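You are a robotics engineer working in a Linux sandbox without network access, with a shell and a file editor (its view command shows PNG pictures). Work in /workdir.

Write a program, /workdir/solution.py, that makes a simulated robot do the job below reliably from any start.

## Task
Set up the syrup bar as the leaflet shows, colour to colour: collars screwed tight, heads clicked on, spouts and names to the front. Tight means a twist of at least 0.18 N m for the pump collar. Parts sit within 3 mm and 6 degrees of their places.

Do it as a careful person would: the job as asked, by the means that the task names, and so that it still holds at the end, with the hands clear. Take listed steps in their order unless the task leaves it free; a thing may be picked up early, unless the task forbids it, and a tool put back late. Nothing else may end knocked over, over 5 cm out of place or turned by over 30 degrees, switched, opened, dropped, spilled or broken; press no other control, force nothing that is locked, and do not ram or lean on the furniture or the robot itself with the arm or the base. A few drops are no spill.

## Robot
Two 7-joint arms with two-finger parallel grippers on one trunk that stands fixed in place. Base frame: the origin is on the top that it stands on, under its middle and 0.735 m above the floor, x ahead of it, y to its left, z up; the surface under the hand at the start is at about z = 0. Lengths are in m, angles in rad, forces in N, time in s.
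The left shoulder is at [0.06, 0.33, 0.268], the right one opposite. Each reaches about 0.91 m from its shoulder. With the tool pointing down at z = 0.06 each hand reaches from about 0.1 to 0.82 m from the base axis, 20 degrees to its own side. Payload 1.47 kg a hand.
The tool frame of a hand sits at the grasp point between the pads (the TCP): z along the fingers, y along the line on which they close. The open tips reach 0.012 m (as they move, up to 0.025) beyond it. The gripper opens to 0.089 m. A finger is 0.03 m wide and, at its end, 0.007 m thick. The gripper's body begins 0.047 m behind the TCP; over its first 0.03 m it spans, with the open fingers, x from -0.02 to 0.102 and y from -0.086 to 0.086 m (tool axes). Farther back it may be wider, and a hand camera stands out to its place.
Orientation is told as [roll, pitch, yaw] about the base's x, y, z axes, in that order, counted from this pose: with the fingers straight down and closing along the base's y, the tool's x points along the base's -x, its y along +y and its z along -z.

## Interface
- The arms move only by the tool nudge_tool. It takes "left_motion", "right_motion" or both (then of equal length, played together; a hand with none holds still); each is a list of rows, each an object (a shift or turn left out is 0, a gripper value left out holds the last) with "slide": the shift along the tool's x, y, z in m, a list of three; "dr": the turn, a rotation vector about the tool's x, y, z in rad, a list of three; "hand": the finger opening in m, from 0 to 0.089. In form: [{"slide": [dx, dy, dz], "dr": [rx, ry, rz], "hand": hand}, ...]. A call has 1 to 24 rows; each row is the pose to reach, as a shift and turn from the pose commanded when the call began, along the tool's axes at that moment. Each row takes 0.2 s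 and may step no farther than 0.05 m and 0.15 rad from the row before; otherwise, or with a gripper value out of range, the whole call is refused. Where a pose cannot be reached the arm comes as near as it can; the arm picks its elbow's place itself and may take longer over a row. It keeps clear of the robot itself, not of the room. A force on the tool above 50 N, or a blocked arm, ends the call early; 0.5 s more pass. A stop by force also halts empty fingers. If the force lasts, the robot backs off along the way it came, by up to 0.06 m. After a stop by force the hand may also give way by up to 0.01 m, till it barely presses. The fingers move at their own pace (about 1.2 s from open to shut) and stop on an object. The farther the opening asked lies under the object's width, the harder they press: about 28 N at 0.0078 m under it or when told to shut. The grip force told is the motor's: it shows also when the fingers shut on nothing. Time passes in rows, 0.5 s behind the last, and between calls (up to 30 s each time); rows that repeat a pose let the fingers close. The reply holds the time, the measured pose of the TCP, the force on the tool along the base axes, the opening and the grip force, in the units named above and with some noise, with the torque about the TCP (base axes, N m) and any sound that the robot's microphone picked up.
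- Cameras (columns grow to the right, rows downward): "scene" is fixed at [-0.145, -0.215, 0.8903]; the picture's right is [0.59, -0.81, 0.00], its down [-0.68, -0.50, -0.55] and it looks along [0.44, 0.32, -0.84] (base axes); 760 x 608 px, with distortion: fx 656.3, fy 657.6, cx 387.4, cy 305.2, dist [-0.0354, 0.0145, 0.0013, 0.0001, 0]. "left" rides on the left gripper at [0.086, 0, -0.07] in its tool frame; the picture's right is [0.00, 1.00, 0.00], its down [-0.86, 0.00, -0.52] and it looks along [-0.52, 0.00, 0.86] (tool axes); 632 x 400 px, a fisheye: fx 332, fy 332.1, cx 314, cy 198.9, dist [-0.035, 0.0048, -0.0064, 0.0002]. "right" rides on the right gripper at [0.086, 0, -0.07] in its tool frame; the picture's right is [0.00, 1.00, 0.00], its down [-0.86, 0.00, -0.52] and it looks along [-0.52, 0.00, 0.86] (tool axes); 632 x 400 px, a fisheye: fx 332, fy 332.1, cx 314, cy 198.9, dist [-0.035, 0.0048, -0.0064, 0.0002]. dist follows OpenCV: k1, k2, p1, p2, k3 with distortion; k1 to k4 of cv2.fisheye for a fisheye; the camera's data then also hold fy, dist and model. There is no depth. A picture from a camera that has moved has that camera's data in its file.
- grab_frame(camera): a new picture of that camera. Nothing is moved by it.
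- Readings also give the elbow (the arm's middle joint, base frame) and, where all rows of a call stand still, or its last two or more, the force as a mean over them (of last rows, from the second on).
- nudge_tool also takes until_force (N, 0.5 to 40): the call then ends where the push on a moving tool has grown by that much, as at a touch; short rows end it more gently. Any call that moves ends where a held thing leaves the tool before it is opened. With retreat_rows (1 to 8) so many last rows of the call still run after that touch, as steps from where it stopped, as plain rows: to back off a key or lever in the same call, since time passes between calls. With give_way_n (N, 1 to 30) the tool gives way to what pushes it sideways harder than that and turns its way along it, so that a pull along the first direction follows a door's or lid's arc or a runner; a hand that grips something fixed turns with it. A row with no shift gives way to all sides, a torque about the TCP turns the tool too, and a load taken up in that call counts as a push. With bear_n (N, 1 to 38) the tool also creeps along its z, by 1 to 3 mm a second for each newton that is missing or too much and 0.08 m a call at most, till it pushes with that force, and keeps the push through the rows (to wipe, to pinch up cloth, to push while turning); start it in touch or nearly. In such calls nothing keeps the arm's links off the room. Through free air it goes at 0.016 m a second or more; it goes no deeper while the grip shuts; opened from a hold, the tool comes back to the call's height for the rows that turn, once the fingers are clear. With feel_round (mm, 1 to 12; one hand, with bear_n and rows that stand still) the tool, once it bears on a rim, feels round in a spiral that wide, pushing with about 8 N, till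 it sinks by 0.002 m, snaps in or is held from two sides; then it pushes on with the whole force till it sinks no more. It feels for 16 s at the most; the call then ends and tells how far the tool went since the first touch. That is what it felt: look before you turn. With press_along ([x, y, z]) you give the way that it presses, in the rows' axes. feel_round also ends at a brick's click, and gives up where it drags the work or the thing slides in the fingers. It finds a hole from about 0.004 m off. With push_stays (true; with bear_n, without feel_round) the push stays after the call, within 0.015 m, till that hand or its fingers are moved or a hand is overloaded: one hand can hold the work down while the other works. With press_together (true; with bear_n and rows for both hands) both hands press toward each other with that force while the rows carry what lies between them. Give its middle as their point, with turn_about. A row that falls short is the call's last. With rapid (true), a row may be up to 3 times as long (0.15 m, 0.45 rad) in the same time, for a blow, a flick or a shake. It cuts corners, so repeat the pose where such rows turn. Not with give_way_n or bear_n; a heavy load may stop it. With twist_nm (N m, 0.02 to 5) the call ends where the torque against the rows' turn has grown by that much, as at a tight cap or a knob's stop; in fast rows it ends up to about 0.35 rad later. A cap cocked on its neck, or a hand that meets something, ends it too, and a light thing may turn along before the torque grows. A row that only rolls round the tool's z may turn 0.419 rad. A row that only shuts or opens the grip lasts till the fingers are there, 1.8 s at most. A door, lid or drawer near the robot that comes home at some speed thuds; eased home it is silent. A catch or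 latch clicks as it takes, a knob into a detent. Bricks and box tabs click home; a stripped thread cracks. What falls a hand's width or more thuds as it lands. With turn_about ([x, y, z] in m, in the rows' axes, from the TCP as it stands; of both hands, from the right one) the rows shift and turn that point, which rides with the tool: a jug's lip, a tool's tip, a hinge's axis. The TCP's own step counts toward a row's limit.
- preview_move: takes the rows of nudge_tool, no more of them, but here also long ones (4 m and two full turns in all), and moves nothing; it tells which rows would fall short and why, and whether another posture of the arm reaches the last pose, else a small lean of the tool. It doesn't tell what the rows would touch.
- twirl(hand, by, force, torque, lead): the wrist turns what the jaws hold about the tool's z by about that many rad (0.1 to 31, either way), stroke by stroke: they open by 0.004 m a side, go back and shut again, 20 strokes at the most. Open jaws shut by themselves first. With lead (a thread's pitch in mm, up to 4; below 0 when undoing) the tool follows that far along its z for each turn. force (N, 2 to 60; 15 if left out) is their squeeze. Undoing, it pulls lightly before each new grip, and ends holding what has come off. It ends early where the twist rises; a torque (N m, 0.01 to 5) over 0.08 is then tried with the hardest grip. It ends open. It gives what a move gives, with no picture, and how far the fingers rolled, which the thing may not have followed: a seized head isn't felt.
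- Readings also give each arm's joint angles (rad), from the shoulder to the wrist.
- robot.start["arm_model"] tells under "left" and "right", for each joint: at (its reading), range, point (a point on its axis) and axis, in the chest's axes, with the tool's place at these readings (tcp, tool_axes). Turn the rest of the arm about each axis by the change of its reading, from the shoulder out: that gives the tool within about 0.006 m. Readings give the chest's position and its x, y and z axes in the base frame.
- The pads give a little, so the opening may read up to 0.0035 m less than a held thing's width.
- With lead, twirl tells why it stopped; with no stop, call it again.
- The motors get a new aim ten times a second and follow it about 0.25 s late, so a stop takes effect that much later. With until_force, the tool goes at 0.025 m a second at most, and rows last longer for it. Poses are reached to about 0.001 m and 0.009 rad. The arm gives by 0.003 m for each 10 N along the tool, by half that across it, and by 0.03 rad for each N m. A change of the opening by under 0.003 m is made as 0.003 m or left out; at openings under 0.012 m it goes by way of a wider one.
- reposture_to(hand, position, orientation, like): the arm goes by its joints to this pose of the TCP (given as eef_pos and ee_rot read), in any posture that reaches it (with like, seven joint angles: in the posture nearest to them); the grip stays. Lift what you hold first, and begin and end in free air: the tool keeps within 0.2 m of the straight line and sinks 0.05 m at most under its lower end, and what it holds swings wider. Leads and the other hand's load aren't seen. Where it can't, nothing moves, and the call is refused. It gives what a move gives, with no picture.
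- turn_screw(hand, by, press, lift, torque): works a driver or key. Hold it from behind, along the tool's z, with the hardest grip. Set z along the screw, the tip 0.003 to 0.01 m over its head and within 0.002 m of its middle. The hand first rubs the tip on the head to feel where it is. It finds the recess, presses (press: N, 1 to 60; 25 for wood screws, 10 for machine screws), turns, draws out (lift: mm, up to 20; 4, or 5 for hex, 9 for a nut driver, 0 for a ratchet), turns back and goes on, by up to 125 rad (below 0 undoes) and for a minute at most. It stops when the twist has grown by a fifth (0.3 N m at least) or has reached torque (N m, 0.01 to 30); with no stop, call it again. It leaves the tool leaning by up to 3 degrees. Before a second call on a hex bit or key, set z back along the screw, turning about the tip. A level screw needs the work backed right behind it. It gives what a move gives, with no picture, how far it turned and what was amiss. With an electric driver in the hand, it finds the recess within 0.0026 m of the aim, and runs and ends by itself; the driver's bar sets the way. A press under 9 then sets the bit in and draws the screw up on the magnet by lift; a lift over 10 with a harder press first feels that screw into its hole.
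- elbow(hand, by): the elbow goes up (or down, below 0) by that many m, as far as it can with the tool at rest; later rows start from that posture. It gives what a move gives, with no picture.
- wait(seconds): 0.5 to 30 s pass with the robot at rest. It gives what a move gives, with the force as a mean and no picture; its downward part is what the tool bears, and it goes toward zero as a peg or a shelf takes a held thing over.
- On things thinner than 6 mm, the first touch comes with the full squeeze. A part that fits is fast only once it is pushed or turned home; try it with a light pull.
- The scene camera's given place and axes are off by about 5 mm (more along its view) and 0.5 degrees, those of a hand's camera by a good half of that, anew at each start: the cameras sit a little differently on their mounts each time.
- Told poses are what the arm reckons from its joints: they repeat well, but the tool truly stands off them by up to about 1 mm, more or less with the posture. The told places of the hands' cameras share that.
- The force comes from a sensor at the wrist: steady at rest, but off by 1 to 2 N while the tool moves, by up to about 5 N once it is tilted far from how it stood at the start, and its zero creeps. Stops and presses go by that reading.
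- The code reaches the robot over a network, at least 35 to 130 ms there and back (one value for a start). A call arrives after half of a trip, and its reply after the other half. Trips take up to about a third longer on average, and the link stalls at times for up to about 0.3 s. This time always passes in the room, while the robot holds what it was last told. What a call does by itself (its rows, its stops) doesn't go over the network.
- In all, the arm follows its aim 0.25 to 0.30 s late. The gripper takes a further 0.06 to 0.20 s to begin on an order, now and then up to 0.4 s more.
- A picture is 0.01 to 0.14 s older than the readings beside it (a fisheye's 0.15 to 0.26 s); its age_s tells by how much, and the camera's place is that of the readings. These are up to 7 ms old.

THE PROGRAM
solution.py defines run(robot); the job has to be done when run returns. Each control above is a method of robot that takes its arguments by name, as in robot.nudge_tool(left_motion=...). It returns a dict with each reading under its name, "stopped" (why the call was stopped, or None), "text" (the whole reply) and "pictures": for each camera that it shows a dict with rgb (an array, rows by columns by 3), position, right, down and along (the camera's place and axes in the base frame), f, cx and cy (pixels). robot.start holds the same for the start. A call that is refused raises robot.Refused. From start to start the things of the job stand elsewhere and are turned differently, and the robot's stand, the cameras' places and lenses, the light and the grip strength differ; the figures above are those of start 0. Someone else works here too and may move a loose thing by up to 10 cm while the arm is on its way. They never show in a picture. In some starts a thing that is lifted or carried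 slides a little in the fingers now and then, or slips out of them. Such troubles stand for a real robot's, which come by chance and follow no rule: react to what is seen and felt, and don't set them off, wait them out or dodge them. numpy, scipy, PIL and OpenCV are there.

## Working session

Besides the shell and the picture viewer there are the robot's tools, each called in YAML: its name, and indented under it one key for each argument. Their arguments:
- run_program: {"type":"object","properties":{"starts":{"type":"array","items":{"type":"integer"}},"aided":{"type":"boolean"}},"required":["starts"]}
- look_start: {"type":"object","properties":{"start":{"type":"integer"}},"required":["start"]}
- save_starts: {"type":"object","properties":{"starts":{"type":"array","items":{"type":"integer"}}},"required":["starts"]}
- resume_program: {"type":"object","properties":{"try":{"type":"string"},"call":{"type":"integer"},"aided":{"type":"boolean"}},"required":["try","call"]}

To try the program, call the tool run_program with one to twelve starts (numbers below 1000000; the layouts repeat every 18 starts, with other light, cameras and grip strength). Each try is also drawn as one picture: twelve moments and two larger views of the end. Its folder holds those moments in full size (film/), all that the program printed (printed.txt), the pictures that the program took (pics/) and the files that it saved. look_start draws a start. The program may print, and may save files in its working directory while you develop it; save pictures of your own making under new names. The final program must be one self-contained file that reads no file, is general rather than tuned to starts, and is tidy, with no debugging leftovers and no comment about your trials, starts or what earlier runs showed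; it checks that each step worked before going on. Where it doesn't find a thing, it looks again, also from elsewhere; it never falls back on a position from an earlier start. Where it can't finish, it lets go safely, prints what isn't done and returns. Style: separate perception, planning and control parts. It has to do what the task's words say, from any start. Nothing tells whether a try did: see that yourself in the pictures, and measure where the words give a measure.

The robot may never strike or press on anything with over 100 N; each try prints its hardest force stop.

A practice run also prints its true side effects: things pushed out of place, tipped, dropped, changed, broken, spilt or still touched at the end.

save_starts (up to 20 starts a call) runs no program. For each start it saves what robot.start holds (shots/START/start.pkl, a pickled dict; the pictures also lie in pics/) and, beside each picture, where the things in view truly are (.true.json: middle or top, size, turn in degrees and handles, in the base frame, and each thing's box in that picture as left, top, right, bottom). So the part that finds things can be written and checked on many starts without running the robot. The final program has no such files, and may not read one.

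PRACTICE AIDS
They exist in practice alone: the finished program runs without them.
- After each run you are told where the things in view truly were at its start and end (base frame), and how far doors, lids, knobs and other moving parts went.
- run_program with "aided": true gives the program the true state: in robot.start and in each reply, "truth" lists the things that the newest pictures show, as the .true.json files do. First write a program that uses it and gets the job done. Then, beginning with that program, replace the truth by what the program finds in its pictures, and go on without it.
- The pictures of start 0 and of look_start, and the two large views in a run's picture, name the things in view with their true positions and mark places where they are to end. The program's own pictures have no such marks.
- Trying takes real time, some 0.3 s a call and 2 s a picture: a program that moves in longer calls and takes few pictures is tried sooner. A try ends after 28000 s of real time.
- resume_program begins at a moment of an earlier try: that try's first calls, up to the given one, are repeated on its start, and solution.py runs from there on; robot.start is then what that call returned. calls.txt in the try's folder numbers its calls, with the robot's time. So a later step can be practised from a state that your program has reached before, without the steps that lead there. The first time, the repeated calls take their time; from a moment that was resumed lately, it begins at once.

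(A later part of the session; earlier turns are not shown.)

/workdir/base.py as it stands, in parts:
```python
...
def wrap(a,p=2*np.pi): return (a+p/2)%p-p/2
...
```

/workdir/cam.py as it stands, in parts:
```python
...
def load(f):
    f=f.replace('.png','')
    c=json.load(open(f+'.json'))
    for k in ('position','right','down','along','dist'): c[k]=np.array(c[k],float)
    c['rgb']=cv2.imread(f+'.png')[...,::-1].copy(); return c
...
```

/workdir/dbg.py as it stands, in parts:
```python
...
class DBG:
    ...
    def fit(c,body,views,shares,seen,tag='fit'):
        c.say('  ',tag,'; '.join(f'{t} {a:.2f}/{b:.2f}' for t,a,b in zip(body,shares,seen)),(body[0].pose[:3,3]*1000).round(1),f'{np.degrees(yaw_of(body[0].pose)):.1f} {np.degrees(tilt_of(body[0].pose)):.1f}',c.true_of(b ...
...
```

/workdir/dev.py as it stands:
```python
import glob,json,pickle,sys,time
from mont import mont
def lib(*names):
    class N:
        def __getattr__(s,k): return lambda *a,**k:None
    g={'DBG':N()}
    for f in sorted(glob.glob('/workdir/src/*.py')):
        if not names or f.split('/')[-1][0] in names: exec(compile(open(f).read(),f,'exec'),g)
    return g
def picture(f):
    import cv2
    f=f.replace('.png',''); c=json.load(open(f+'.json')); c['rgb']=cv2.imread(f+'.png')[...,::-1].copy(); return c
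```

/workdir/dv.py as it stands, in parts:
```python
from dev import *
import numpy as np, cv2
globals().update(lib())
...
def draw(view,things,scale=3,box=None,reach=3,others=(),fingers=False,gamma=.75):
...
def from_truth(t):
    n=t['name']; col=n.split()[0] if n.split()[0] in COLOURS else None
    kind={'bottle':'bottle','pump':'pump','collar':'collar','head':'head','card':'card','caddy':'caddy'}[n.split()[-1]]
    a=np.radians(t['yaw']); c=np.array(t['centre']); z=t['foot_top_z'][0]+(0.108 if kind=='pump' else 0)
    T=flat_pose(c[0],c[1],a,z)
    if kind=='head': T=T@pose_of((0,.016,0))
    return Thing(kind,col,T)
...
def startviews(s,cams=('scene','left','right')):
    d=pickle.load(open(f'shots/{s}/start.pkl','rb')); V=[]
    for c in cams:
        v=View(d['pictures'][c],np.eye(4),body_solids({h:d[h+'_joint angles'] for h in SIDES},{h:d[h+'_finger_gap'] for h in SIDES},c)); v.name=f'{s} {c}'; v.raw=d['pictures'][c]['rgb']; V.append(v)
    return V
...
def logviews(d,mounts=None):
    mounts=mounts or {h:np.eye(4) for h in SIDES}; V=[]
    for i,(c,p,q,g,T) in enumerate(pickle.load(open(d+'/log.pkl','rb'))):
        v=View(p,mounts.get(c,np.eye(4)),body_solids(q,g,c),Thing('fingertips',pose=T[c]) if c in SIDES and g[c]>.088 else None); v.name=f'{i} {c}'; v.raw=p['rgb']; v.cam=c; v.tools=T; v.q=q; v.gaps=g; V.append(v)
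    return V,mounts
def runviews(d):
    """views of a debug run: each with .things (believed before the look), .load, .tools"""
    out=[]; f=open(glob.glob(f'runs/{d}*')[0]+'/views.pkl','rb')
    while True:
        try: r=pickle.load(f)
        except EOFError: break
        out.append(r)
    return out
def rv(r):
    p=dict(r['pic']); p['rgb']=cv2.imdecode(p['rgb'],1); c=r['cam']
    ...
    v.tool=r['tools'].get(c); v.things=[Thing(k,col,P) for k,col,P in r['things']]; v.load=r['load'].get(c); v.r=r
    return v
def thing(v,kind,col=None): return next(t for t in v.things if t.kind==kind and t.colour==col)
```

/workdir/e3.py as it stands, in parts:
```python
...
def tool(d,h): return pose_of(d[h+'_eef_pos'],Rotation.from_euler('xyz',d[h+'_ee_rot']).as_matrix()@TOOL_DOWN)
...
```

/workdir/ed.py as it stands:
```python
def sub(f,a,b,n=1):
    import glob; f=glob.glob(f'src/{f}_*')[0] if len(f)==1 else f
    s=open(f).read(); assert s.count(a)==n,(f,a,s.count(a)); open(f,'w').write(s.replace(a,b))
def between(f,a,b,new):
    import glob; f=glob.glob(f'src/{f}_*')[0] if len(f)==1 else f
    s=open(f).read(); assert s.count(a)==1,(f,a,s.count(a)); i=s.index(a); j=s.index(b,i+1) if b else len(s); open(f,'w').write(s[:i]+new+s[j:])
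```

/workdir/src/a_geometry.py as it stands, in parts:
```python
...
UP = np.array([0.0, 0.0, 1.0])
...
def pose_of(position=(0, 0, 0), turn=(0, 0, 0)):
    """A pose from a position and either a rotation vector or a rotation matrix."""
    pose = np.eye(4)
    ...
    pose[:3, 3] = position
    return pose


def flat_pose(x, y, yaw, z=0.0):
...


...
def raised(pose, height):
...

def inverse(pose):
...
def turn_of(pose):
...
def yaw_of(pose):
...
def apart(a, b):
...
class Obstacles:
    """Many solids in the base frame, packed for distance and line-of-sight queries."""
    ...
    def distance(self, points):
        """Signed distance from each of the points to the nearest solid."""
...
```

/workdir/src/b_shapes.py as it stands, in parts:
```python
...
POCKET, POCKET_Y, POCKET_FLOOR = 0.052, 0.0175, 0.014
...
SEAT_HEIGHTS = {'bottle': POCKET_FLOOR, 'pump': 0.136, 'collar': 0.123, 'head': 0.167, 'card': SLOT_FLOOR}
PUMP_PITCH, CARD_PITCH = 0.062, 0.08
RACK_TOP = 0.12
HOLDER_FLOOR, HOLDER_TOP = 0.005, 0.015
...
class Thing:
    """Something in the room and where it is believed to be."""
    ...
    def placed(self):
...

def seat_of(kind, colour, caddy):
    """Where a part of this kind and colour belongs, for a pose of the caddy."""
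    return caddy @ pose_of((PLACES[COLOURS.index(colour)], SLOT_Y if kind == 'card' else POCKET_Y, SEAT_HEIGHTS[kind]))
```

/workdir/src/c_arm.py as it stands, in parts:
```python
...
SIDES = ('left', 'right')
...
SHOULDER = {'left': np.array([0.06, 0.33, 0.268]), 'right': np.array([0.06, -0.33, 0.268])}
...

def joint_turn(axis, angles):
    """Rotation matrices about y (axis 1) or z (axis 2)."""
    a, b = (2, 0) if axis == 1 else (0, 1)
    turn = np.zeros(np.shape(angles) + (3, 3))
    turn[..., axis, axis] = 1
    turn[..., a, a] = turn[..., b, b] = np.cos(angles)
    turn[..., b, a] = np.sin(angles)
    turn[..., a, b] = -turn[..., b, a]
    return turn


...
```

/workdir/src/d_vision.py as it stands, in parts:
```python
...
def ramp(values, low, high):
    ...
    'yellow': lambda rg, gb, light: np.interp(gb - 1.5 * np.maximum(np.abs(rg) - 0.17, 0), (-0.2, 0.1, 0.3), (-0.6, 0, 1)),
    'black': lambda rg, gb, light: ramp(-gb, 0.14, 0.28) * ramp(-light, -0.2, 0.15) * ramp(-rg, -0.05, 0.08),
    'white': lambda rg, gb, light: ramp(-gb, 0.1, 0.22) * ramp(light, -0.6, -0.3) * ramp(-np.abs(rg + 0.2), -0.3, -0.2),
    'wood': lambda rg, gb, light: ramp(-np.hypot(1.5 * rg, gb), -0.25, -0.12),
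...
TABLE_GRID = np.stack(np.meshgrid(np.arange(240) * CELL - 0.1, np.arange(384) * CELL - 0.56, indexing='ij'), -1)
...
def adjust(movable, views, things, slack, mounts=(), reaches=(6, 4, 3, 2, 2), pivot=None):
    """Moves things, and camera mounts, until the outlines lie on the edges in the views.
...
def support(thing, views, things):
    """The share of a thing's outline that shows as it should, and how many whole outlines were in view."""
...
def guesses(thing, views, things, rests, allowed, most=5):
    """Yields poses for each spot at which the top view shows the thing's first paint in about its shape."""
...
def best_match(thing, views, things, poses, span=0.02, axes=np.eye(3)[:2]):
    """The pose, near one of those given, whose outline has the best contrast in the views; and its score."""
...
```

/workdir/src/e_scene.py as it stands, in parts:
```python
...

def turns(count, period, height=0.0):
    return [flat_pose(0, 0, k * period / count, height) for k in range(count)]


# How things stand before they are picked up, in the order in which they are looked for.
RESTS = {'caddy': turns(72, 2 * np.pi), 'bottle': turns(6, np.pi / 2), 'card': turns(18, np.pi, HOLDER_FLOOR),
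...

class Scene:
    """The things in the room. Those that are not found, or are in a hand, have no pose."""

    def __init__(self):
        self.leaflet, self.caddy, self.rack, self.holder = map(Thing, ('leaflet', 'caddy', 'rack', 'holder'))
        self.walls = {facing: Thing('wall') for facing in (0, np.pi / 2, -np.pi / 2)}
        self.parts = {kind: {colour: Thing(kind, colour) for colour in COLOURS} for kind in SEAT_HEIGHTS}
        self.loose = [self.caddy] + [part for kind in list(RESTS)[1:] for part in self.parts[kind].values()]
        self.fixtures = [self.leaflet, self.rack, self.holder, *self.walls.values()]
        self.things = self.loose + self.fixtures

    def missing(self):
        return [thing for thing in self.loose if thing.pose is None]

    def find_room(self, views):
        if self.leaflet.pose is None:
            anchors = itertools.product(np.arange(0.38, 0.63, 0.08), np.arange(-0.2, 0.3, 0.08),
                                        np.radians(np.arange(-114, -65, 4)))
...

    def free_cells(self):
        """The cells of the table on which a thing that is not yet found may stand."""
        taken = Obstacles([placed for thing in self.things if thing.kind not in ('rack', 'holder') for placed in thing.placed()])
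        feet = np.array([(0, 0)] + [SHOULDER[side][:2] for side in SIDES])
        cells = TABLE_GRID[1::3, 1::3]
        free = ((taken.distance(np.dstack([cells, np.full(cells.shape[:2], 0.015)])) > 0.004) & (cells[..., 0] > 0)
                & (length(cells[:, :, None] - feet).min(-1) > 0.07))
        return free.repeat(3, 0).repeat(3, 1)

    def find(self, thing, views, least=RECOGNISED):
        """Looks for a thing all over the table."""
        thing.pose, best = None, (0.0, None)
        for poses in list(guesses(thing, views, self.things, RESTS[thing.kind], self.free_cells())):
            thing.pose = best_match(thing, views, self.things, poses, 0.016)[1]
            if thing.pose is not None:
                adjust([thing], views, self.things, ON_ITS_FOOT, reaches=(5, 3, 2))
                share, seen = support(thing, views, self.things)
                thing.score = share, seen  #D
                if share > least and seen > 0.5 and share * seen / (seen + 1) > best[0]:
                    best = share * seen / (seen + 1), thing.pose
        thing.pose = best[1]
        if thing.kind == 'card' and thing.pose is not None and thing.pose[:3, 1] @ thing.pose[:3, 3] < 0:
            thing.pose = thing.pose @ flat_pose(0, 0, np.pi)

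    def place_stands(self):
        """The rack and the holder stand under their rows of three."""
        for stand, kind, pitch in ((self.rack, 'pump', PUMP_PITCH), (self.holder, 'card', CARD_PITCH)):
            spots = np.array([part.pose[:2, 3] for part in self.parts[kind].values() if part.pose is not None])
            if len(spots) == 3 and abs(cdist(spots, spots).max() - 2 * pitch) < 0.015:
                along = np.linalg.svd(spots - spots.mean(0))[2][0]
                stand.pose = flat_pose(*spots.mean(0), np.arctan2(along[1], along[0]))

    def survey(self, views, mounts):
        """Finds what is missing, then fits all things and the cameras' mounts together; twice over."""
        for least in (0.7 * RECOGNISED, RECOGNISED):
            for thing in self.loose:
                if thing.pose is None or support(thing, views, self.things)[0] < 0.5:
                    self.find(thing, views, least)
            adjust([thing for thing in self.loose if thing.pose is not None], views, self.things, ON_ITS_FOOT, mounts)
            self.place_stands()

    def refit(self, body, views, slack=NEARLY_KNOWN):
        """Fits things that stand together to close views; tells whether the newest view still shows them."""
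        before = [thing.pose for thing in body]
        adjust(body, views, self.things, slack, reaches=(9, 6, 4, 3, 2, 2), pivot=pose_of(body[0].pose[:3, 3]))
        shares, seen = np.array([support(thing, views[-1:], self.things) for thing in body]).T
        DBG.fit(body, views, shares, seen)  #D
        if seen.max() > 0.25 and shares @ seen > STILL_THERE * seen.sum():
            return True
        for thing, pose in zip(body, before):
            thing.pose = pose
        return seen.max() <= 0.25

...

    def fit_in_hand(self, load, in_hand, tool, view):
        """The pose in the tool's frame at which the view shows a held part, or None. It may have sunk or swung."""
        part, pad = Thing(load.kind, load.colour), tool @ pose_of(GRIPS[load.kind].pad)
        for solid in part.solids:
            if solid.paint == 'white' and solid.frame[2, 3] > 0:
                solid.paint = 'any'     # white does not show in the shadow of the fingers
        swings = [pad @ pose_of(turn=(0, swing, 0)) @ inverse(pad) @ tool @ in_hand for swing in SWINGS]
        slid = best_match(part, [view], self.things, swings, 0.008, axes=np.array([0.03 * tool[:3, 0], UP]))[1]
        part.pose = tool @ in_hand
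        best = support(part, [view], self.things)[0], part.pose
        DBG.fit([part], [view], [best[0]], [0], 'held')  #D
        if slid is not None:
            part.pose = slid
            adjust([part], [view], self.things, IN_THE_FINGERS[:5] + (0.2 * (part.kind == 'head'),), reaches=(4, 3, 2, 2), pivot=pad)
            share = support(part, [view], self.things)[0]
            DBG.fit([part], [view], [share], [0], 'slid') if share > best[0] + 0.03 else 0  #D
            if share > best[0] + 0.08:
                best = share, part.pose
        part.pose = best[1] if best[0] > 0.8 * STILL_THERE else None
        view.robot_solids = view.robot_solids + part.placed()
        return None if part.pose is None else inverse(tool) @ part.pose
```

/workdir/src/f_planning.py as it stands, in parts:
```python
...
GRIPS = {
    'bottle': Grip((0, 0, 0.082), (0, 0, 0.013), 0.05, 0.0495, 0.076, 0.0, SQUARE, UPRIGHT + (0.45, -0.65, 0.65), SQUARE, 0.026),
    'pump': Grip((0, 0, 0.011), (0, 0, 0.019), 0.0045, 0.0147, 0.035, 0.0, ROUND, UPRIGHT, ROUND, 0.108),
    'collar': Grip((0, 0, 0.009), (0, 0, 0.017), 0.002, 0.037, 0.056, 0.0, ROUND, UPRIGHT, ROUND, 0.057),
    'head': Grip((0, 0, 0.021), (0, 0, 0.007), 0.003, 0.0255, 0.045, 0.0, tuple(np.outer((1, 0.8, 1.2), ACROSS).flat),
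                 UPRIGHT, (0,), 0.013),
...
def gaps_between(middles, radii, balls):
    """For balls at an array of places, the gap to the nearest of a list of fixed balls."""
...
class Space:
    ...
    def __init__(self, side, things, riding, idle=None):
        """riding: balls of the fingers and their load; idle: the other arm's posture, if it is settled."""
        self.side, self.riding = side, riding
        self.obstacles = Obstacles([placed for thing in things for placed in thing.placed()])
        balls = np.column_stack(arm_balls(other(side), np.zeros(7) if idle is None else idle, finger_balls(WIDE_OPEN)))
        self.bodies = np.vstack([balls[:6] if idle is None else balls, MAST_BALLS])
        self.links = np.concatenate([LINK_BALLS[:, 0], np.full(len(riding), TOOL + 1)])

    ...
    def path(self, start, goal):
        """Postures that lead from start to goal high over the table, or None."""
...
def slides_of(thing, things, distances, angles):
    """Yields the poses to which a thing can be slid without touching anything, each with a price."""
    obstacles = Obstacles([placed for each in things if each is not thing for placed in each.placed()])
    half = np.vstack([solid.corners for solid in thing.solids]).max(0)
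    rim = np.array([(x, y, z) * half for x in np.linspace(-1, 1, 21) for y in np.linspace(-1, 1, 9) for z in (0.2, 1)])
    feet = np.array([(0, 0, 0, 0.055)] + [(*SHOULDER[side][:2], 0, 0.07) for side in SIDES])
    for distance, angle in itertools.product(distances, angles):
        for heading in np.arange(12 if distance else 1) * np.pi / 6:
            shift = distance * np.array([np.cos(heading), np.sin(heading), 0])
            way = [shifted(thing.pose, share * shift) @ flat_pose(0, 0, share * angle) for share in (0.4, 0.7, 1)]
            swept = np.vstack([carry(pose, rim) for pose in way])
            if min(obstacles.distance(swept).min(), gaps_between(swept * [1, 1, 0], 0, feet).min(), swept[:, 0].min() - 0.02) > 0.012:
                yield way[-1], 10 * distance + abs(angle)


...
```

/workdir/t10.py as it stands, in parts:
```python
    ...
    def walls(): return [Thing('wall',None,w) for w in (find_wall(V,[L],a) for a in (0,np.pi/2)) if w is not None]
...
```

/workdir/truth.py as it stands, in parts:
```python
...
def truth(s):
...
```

```bash
cd /workdir && cp -r src src_018 && cat > x.py <<'E'
from ed import *
# ---- vision
sub('d',"""    'black': lambda rg, gb, light: ramp(-gb, 0.14, 0.28) * ramp(-light, -0.2, 0.15) * ramp(-rg, -0.05, 0.08),
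""","""    'black': lambda rg, gb, light: np.maximum(
        ramp(-gb, 0.14, 0.28) * ramp(-light, -0.2, 0.15) * ramp(-rg, -0.05, 0.08),
        ramp(-light, 0.65, 1.15) * ramp(-np.abs(rg + 0.08), -0.3, -0.2)),
""")
# ---- scene
between('e',"def turns(","class Scene",'''def turns(count, period, origin=(0, 0, 0)):
    return [flat_pose(0, 0, k * period / count) @ pose_of(origin) for k in range(count)]


# How things stand before they are picked up, in the order in which they are looked for.
RESTS = {'caddy': turns(72, 2 * np.pi, (0, -POCKET_Y, 0)), 'bottle': turns(6, np.pi / 2),
         'card': turns(18, np.pi, HOLDER_FLOOR * UP), 'head': turns(24, 2 * np.pi),
         'pump': turns(1, 0, RACK_TOP * UP), 'collar': turns(1, 0)}
ON_ITS_FOOT = (0.006, 0.006, 0, 0, 0, 0.15)
NEARLY_KNOWN = (0.003, 0.003, 0, 0, 0, 0.08)
IN_ITS_ROW = (0.003, 0.003, 0, 0, 0, 0)
ON_ITS_SEAT = (0.002, 0.002, 0.003, 0, 0, 0.15)
HELD_FAST = (0, 0.0005, 0, 0, 0, 0)
SLIPPED = (0.0002, 0.0005, 0.002, 0.002, 0.05, 0.1)
SWINGS, TWISTS = np.linspace(-0.4, 0.4, 21), np.linspace(-0.3, 0.3, 9)
RECOGNISED, STILL_THERE = 0.4, 0.28      # the shares of an outline that have to show


''')
between('e',"    def free_cells","    def survey",'''    def free_cells(self):
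        """The cells of the table on which a thing that is not yet found may stand."""
        cells = np.insert(TABLE_GRID[1::3, 1::3], 2, 0.015, axis=2)
        solid = [thing for thing in self.things if thing not in self.stands.values()]
        free = ((obstacles_of(solid).distance(cells) > 0.004)
                & (obstacles_of(self.walls.values()).distance(cells) > 0.02)
                & (gaps_between(cells, 0, FEET) > 0) & (cells[..., 0] > 0))
        return free.repeat(3, 0).repeat(3, 1)

    def find(self, thing, views, least=RECOGNISED):
        """Looks for a thing where it was last seen and all over the table."""
        self.lose(thing)
        spots = list(guesses(thing, views, self.things, RESTS[thing.kind], self.free_cells()))
        best = 0.0, None
        for poses in spots + ([[self.last_seen[thing]]] if thing in self.last_seen else []):
            thing.pose = best_match(thing, views, self.things, poses, 0.016)[1]
            if thing.pose is not None:
                adjust([thing], views, self.things, ON_ITS_FOOT, reaches=(5, 3, 2))
                share, seen = support(thing, views, self.things)
                thing.score = share, seen  #D
                if share > least and seen > 0.5 and share * seen / (seen + 1) > best[0]:
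                    best = share * seen / (seen + 1), thing.pose
        thing.pose = best[1]
        if thing.pose is not None and thing.kind in self.stands:
            self.place_stand(thing.kind)

    def place_stand(self, kind):
        """The rack and the holder stand under their rows of three. Cards face the robot, square to their row."""
        stand = self.stands[kind]
        row = [part for part in self.parts[kind].values()
               if part.pose is not None and abs(part.pose[2, 3] - RESTS[kind][0][2, 3]) < 0.001]
        spots = np.array([part.pose[:2, 3] for part in row])
        if len(row) == 3 and abs(cdist(spots, spots).max() - 2 * PITCH[kind]) < 0.015:
            along = np.linalg.svd(spots - spots.mean(0))[2][0]
            stand.pose = facing_robot(flat_pose(*spots.mean(0), np.arctan2(along[1], along[0])))
        for card in row if kind == 'card' else ():
            in_row = stand.pose is not None and abs((inverse(stand.pose) @ card.pose)[1, 3]) < 0.008
            card.pose = pose_of(card.pose[:3, 3], stand.pose[:3, :3]) if in_row else facing_robot(card.pose)

''')
sub('e',"""            self.place_stands()
""","""            for kind in self.stands:
                self.place_stand(kind)
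""")
sub('e',"""        self.things = self.loose + self.fixtures
""","""        self.things = self.loose + self.fixtures
        self.stands = {'pump': self.rack, 'card': self.holder}
        self.last_seen = {}

    def lose(self, thing):
        if thing.pose is not None:
            self.last_seen[thing], thing.pose = thing.pose, None
""")
sub('e',"""# How things stand before""","""def facing_robot(pose):
    return pose @ flat_pose(0, 0, np.pi * (pose[:3, 1] @ pose[:3, 3] < 0))


# How things stand before""")
between('e',"    def refit(","        DBG.fit(body",'''    def refit(self, body, views, slack=NEARLY_KNOWN):
        """Fits things that stand together to close views; tells whether the newest view still shows them."""
        before = [thing.pose for thing in body]
        adjust(body, views, self.things, slack, reaches=(9, 6, 4, 3, 2, 2), pivot=pose_of(body[0].pose[:3, 3]))
        shares, seen = np.array([support(thing, views[-1:], self.things) for thing in body]).T
''')
between('e',"    def fit_in_hand",None,'''    def fit_in_hand(self, load, in_hand, tool, view):
        """The pose in the tool's frame at which the view shows a held part, or None.

        Either it is held as before, or it has sunk, swung and twisted between the pads.
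        """
        part, pad = Thing(load.kind, load.colour), tool @ pose_of(GRIPS[load.kind].pad)
        for solid in part.solids:
            if solid.paint == 'white' and solid.frame[2, 3] > 0:
                solid.paint = 'any'     # white does not show in the shadow of the fingers
        level = flat_pose(*pad[:2, 3], np.arctan2(-pad[0, 1], pad[1, 1]), pad[2, 3])
        twists = part.kind in ('head', 'card')

        def fitted(pose, slack, reaches):
            part.pose = pose
            adjust([part], [view], self.things, slack, reaches=reaches, pivot=level)
            DBG.fit([part], [view], support(part, [view], self.things)[:1], [0], 'held' if slack is HELD_FAST else 'slid')  #D
            return support(part, [view], self.things)[0], part.pose

        share, pose = fitted(tool @ in_hand, HELD_FAST, (3, 2))
        slips = [level @ pose_of(turn=(0, swing, twist)) @ inverse(level) @ raised(pose, -sunk)
                 for swing in SWINGS[::5 if twists else 1] for twist in (TWISTS if twists else [0])
                 for sunk in (0, 0.015)]
        slipped = best_match(part, [view], self.things, slips, 0.008, axes=np.array([0.03 * level[:3, 0], UP]))[1]
        if slipped is not None:
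            rival = fitted(slipped, SLIPPED[:5] + (SLIPPED[5] * twists,), (4, 3, 2, 2))
            if rival[0] > share + 0.08:
                share, pose = rival
        part.pose = pose if share > 0.8 * STILL_THERE else None
        view.robot_solids = view.robot_solids + part.placed()
        return None if part.pose is None else inverse(tool) @ part.pose
''')
sub('b',"PUMP_PITCH, CARD_PITCH = 0.062, 0.08\n","PITCH = {'pump': 0.062, 'card': 0.08}     # in the rack and in the holder\n")
sub('b',"""def seat_of(""","""def obstacles_of(things):
    return Obstacles([placed for thing in things for placed in thing.placed()])


def seat_of(""")
sub('c',"""

def joint_turn""","""FEET = np.array([(0, 0, 0, 0.06)] + [(*SHOULDER[side][:2], 0, 0.07) for side in SIDES])


def joint_turn""")
sub('f',"self.obstacles = Obstacles([placed for thing in things for placed in thing.placed()])","self.obstacles = obstacles_of(things)")
sub('f',"obstacles = Obstacles([placed for each in things if each is not thing for placed in each.placed()])","obstacles = obstacles_of(each for each in things if each is not thing)")
sub('f',"    feet = np.array([(0, 0, 0, 0.055)] + [(*SHOULDER[side][:2], 0, 0.07) for side in SIDES])\n","")
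sub('f',"0, feet)","0, FEET)")
E
python3 x.py && sed -n 36,42p src/c_arm.py && cat > sv.py <<'E'
"""offline survey on debug runs"""
from dv import *
from truth import truth
for d in sys.argv[1:]:
    s=int(d.split('start')[1]); M={h:np.eye(4) for h in SIDES}
    if os.path.exists(f'runs/{d}/log.pkl'):
        V,M=logviews('runs/'+d); V=V[:11]; TT=[from_truth(t) for t in truth(s%18)]; V0=startviews(s)
    else:
        R=runviews(d); n=int([l for l in open(f'runs/{d}/log.txt') if 'survey' in l][0].split()[1][1:])+1; R=R[:n]; V=[rv(r) for r in R]
        for v in V:
            if v.cam in M: v.mount=M[v.cam]
        V0=V[:3]; V=[v for v in V if v.fisheye]; TT=[from_truth(t) for r in R for t in r['truth']]
    S=Scene(); S.find_room(V0); S.find_room(V); t2=time.time(); S.survey(V,list(M.values())); t3=time.time(); out=''
    for t in S.loose:
        if t.pose is None: out+=f' {t.kind[:3]}:NONE{getattr(t,"score",(0,))[0]:.2f}'; continue
        o=min((o for o in TT if o.kind==t.kind and (t.kind=='collar' or o.colour==t.colour)),key=lambda o:apart(o.pose,t.pose))
        per={'bottle':np.pi/2,'pump':1e-3,'collar':1e-3}.get(t.kind,2*np.pi); e=apart(o.pose,t.pose)*1000; a=abs(np.degrees(wrap(yaw_of(t.pose)-yaw_of(o.pose),per)))
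        out+=f' {t.kind[:3] if t.colour in(None,"yellow") else ""}{support(t,V,S.things)[0]*100:.0f}'+(f'/{e:.1f}/{a:.1f}' if e>2.5 or a>(.9 if t.kind=='card' else 4) else '')
    print(d,'%.0fs'%(t3-t2),out,flush=True)
E
sed -i 's/^import numpy as np, cv2/import numpy as np, cv2, os/' dv.py; export OMP_NUM_THREADS=1 OPENBLAS_NUM_THREADS=1; (python3 sv.py 012_start0 014_start4 014_start7 014_start10 014_start13 017_start3 > /tmp/a.txt 2>&1 & python3 sv.py 017_start16 018_start108 018_start109 018_start110 018_start114 018_start120 > /tmp/b.txt 2>&1; wait); cat /tmp/a.txt /tmp/b.txt
```

```text
                      + [(-.16 * t, 0, .09 + .63 * t, .028) for t in np.linspace(0, 1, 16)])
FEET = np.array([(0, 0, 0, 0.06)] + [(*SHOULDER[side][:2], 0, 0.07) for side in SIDES])


def joint_turn(axis, angles):
    """Rotation matrices about y (axis 1) or z (axis 2)."""
    a, b = (2, 0) if axis == 1 else (0, 1)
012_start0 20s  cad70 bot81 87 72 car80 79 74 hea83 88 87 pum64 93 93 col92 90 91
014_start4 19s  cad71 bot74 75/1.6/4.6 72 car72 65 70 hea72 82 82 pum55 86 85 col84 87 87
014_start7 20s  cad71 bot69 75 76 car81 72 72 hea77 77 85 pum62 85 88 col90 89 88
014_start10 20s  cad66 bot73 87 71 car73 68 73 hea75 86 89 pum59 86 90 col91 90 88
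014_start13 22s  cad74 bot78 81 67 car70 60 61 hea74 84 86 pum59 79 82 col94 87 87
017_start3 26s  cad63 bot74 81/0.2/4.1 66 car79 68 77 hea78 80 86 pum68 91 88 col86 88 84
017_start16 23s  cad63 bot74 86 66 car79 70 78 hea78 85 84 pum62 90 85 col91 89 92
018_start108 23s  cad63 bot73 81 70 car75 75 74 hea77 85 89 pum67 93 92 col87 86 86
018_start109 23s  cad62 bot79 79 75 car75 77 78 hea81 92 85 pum69 84 88 col91 89 89
018_start110 25s  cad69 bot78 84 70 car75 80 77 hea84 88 86 pum65 80 84 col89 85 93
018_start114 27s  cad63 bot71 93 64 car75 68 77 hea77 75 87 pum64 91 91 col87 88 87
018_start120 24s  cad66 bot73 81 66 car72 63 68 hea74 82 80 pum53 80 81 col86 87 88
```

```bash
cd /workdir && cat > ih.py <<'E'
"""in-hand fit on recorded views; perturbed priors stand for slips"""
from dv import *
rng=np.random.default_rng(0); A={}
kinds=sys.argv[1].split(',')
for run in sys.argv[2:]:
    R=runviews(run); k=0; prev=None
    for r in R:
        L=r['load'].get(r['cam'])
        k=k+1 if L and prev and L[:2]==prev[:2] else 0
        if L and k==0: nominal=L[2]
        prev=L
        if not L or k>1 or L[0] not in kinds: continue
        v=rv(r); S=Scene(); S.things=v.things; t=Thing(L[0],L[1]); base=list(v.robot_solids); pad=v.tool@pose_of(GRIPS[t.kind].pad)
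        level=flat_pose(*pad[:2,3],np.arctan2(-pad[0,1],pad[1,1]),pad[2,3]); true=v.tool@nominal
        for trial in range(3):
            v.robot_solids=list(base)
            z,sw,tw=(0,0,0) if trial==0 else (rng.uniform(0,.015 if t.kind=='bottle' else .008),rng.uniform(-.15,.15),rng.uniform(-.15,.15)*(t.kind in('head','card')))
            prior=raised(level@pose_of(turn=(0,sw,tw))@inverse(level)@true,z); t0=time.time()
            f=S.fit_in_hand(t,inverse(v.tool)@prior,v.tool,v)
            if f is None: print('NONE',run,v.name,t,trial); continue
            P=v.tool@f; e=np.r_[(P-true)[:3,3]@level[:3,:3]*1000,np.degrees(turn_of(P@inverse(true))@level[:3,:3])[1:],time.time()-t0]
            A.setdefault((t.kind,k,trial>0),[]).append(e)
            if abs(e[:2]).max()>2.5 or abs(e[3:5]).max()>5: print('  big',run,v.name,t,trial,e)
for k,a in sorted(A.items()): a=np.array(a); print(k,len(a),'mean',a.mean(0),'sd',a.std(0)[:5],'max',abs(a).max(0)[:5])
E
export OMP_NUM_THREADS=1 OPENBLAS_NUM_THREADS=1; RR="017_start3 017_start16 018_start110 018_start114 018_start120"; (python3 ih.py bottle,head $RR > /tmp/a.txt 2>&1 & python3 ih.py pump,collar $RR > /tmp/b.txt 2>&1; wait); cat /tmp/a.txt /tmp/b.txt
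```

```text
  big 017_start3 p29 left yellow bottle 1 [ 2.97  0.07 -5.14 -1.91 -0.    0.22]
  big 017_start16 p23 left red bottle 2 [ 5.83 -0.01 -6.72 -2.63 -0.    0.25]
  big 017_start16 p29 right green bottle 1 [ 5.22  0.43 -0.56 -3.52  0.    0.23]
  big 017_start16 p29 right green bottle 2 [ 4.92  0.28  8.88 -3.46  0.    0.21]
  big 017_start16 p30 right green bottle 2 [ 4.83 -0.06 -2.27 -3.4   0.    0.22]
  big 018_start110 p24 left green bottle 1 [ 4.25  0.03 -0.94 -3.02 -0.    0.34]
  big 018_start110 p24 left green bottle 2 [ 4.28  0.03 -1.   -2.91 -0.    0.29]
  big 018_start114 p29 left yellow bottle 2 [ 4.23  0.19 -6.62 -1.99 -0.    0.24]
  big 018_start114 p87 left green head 1 [ 2.65 -0.01 -2.61 -0.95 -0.08  0.3 ]
  big 018_start114 p92 left yellow head 2 [-0.59  0.09  0.02  5.69 -1.29  0.34]
  big 018_start114 p93 left yellow head 2 [ 2.74  0.09 -2.95 -3.2   0.46  0.29]
  big 018_start120 p23 left red bottle 1 [ 5.53  0.07 -5.98 -4.09 -0.    0.25]
  big 018_start120 p23 left red bottle 2 [ 4.28  0.13 -4.67 -3.22 -0.    0.25]
  big 018_start120 p29 left green bottle 1 [ 4.13  0.36 -6.64 -2.57 -0.    0.34]
('bottle', 0, False) 15 mean [ 0.19  0.15 -0.14 -0.13  0.    0.26] sd [0.53 0.18 0.39 0.38 0.  ] max [1.66 0.6  1.2  1.27 0.  ]
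('bottle', 0, True) 30 mean [ 1.41  0.16 -1.7  -0.87 -0.    0.24] sd [2.1  0.16 2.87 1.38 0.  ] max [5.83 0.52 8.88 4.09 0.  ]
('bottle', 1, False) 15 mean [ 0.05  0.15 -0.08 -0.03  0.    0.26] sd [0.2  0.26 0.32 0.1  0.  ] max [0.8  0.69 1.27 0.38 0.  ]
('bottle', 1, True) 30 mean [ 0.53  0.14 -1.44 -0.32 -0.    0.27] sd [1.52 0.28 1.6  1.08 0.  ] max [4.83 0.6  6.1  3.4  0.  ]
('head', 0, False) 3 mean [ 0.    0.15  0.   -0.   -0.    0.31] sd [0.   0.01 0.   0.   0.  ] max [0.   0.16 0.   0.   0.  ]
('head', 0, True) 6 mean [ 0.59  0.11 -0.24 -1.03  0.68  0.35] sd [0.63 0.06 0.21 3.14 0.93] max [1.53 0.23 0.6  5.69 1.58]
('head', 1, False) 3 mean [ 0.    0.14  0.    0.   -0.    0.31] sd [0.   0.06 0.   0.   0.  ] max [0.   0.22 0.   0.   0.  ]
('head', 1, True) 6 mean [ 1.14  0.14 -0.76 -1.22  0.53  0.3 ] sd [1.46 0.1  1.61 2.46 0.61] max [2.74 0.33 2.95 4.06 1.2 ]
  big 017_start3 p44 left yellow pump 1 [ 2.11  0.13 -8.66 -7.09 -0.    0.19]
  big 017_start3 p45 left yellow pump 2 [-1.07  0.11  7.56  5.43  0.    0.27]
  big 017_start16 p35 left green pump 1 [ 0.96 -0.34 -5.63 -5.63  0.    0.21]
  big 017_start16 p46 left yellow pump 1 [ 1.65 -0.47 -6.2  -5.35  0.    0.2 ]
  big 017_start16 p46 left yellow pump 2 [ 1.93 -0.44 -6.71 -5.63  0.    0.2 ]
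  big 017_start16 p47 left yellow pump 1 [ 2.23 -0.57 -8.94 -7.51  0.    0.2 ]
  big 018_start110 p41 left yellow pump 1 [ 2.12  0.09 -8.54 -6.92 -0.    0.2 ]
  big 018_start110 p46 left green pump 1 [-1.34  0.16  0.73  5.72 -0.    0.25]
  big 018_start110 p46 left green pump 2 [-1.51  0.18  1.99  6.47  0.    0.23]
  big 018_start110 p53 left red pump 1 [-1.81  0.08  1.7   7.6   0.    0.23]
  big 018_start110 p58 left yellow collar 2 [-0.82 -0.01  1.09  5.61 -0.    0.16]
  big 018_start110 p69 left green collar 2 [  5.7   -0.03  -1.96 -22.82   0.     0.1 ]
  big 018_start114 p35 left yellow pump 2 [ 2.09  0.11 -7.88 -5.68 -0.    0.2 ]
  big 018_start114 p36 left yellow pump 1 [-1.37  0.13  6.44  7.28  0.    0.45]
  big 018_start114 p47 left red pump 2 [ 2.   -0.17 -8.16 -6.55 -0.    0.29]
  big 018_start114 p53 left green collar 1 [-0.7   0.11  0.43  8.39  0.    0.18]
  big 018_start114 p53 left green collar 2 [-0.82  0.14  0.44  7.38  0.    0.12]
  big 018_start114 p54 left green collar 1 [ 0.27 -0.04  0.25  8.38 -0.    0.12]
  big 018_start114 p54 left green collar 2 [-0.98 -0.11  1.09  8.9  -0.    0.13]
  big 018_start114 p59 left yellow collar 2 [ 0.19 -0.08 -0.1   6.54 -0.    0.12]
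  big 018_start114 p60 left yellow collar 2 [-0.22 -0.    0.92  8.75 -0.    0.15]
  big 018_start114 p65 left red collar 0 [  4.01  -0.04  -0.68 -22.61  -0.     0.13]
  big 018_start114 p65 left red collar 1 [  6.69  -0.06  -2.9  -24.73   0.     0.12]
  big 018_start114 p65 left red collar 2 [  4.23   0.14  -0.58 -24.96  -0.     0.11]
  big 018_start114 p66 left red collar 0 [-1.01 -0.12  1.96  6.39  0.    0.13]
  big 018_start114 p66 left red collar 1 [-1.01  0.14  2.01  7.17  0.    0.12]
  big 018_start114 p66 left red collar 2 [-0.43  0.32  1.42  6.5   0.    0.12]
  big 018_start120 p35 left yellow pump 2 [ 1.34  0.04 -6.65 -5.87  0.    0.21]
  big 018_start120 p36 left yellow pump 1 [-1.03 -0.    7.1   5.37 -0.    0.21]
  big 018_start120 p36 left yellow pump 2 [-1.4  -0.05  7.77  7.32 -0.    0.21]
  big 018_start120 p54 left green collar 1 [-0.91  0.09  0.63  7.43  0.    0.12]
  big 018_start120 p59 left yellow collar 2 [  4.84  -0.04  -4.27 -10.82   0.     0.11]
  big 018_start120 p60 left yellow collar 0 [-1.07  0.16  2.64  6.6  -0.    0.12]
  big 018_start120 p60 left yellow collar 1 [ 1.27 -0.01  0.78 -7.39  0.    0.11]
  big 018_start120 p60 left yellow collar 2 [-0.87  0.03  2.61  7.48 -0.    0.11]
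('collar', 0, False) 8 mean [ 0.45  0.   -0.01 -2.81 -0.    0.13] sd [1.37 0.07 0.75 7.69 0.  ] max [ 4.01  0.13  1.71 22.61  0.  ]
('collar', 0, True) 16 mean [ 1.12  0.01 -0.43 -2.61  0.    0.12] sd [ 2.52  0.07  1.46 11.39  0.  ] max [ 6.69  0.14  4.27 24.96  0.  ]
('collar', 1, False) 8 mean [-0.26  0.03  0.57  1.54  0.    0.12] sd [0.47 0.13 1.17 3.33 0.  ] max [1.07 0.19 2.64 6.6  0.  ]
('collar', 1, True) 16 mean [-0.26  0.08  0.77  3.57  0.    0.12] sd [0.63 0.13 0.94 4.85 0.  ] max [1.27 0.32 2.61 8.9  0.  ]
('pump', 0, False) 12 mean [ 0.   -0.02  0.    0.   -0.    0.24] sd [0.   0.18 0.   0.   0.  ] max [0.   0.31 0.   0.   0.  ]
('pump', 0, True) 24 mean [ 0.38 -0.04 -1.24 -1.35  0.    0.23] sd [1.01 0.22 4.14 3.48 0.  ] max [2.11 0.47 8.66 7.09 0.  ]
('pump', 1, False) 12 mean [ 0.    0.06  0.    0.   -0.    0.22] sd [0.   0.17 0.   0.   0.  ] max [0.   0.45 0.   0.   0.  ]
('pump', 1, True) 24 mean [-0.06  0.05  1.14  0.7   0.    0.24] sd [1.   0.2  4.24 3.92 0.  ] max [2.23 0.58 8.94 7.6  0.  ]
```

```bash
cd /workdir && cat > x.py <<'E'
from dv import *
ims=[]
for run,ps in (('018_start114',(64,65,66,67)),('018_start120',(58,60)),('018_start110',(68,69))):
    R=runviews(run)
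    for p in ps:
        r=R[p]; v=rv(r); L=v.load
        t=Thing(L[0],L[1],v.tool@L[2]) if L else min((t for t in v.things if t.kind=='collar' and t.pose is not None),key=lambda t:apart(t.pose,v.tool))
        ims.append(draw(v,[t],3,380,others=v.things))
cv2.imwrite('v/a.png',np.vstack([np.hstack(ims[i:i+4]) for i in range(0,len(ims),4)]))
E
python3 x.py; ./lg 018_start114 | grep -A8 "took red collar"
```

```text
 615 p64 took red collar l [ 272.9 -181.5 27.1] F [-0.1 0.6 0.2] gap 0.037
 621 p65 held red collar 0.40/0.00 [404.3 178.6 224.6] 34.1 0.1 err [ 1.2 -0.4 0.6] true 124.0 0 inh [-2.2 0.2 18.7]
 621 p65 fit red pump 0.81/0.46; red bottle 0.78/0.48 [404.2 178.2 136. ] -86.3 0.0 err [1.2 0.2 0. ] true -160.0 0
 624 p66 held red collar 0.40/0.00 [404.1 177.7 188.2] 34.1 0.2 err [ 1.1 -0.3 0.2] true 124.0 0 inh [-2. 0.2 18.3]
 624 p66 slid red collar 0.54/0.00 [405.4 177.1 190.7] 34.3 7.1 err [ 1.4 -0.5 2.6] true 124.0 0 inh [-2. 0.2 18.3]
 624 p66 fit red pump 0.91/0.22; red bottle 0.68/0.45 [403.9 178.1 136. ] -86.6 0.0 err [0.9 0.1 0. ] true -160.0 0
 626 p66 over red collar l [406.3 176.5 208.3] F [ 0.1 0.7 -0.1] gap 0.037
 631 p66 down 17.0 True red collar l [406.3 176.8 164.5] F [ 0. 0.9 -0.1] gap 0.037
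 634 p67 held red collar 0.62/0.00 [403.6 178.1 188. ] 34.0 0.7 err [1.7 0.1 2. ] true 123.0 7 inh [-1.7 0.8 17.9]
--
 687 p73 took red collar l [405.9 178. 158.4] F [ 0.3 0.6 -0.2] gap 0.037
 748 p73 reply the twist at the wrist rose to the torque asked for {}
 748 p73 twirl the twist at the wrist rose to the torque asked for 12.793 None red collar l [405.2 177.4 153.2] F [ 0.4 0.8 -0.4] gap 0.0548
 751 p74 fit red collar 0.58/0.87 [403.7 177.4 122.4] -85.8 0.0 err [-0.3 0.4 -0.6] true 114.0 0
 751 p74 verify [ 0.9 -0.4 -0.6] -0.0 red collar l [404.8 177.7 183. ] F [-0.2 0.7 -0.4] gap 0.0548
 757 p75 fit red head 0.95/1.00 [371. -5.9 0. ] -86.0 0.0 err [ 1. -0. 0.] true -86.0 0
 767 p76 fit red head 0.82/1.00 [370.8 -5.9 0. ] -85.9 0.0 err [ 0.8 -0. 0. ] true -86.0 0
 771 p77 fit red head 0.85/1.00 [370.8 -5.9 0. ] -86.0 0.0 err [ 0.8 -0.1 0. ] true -86.0 0
 773 p77 took red head l [371.6 -5.2 28. ] F [0.2 0.7 0.3] gap 0.0257
```

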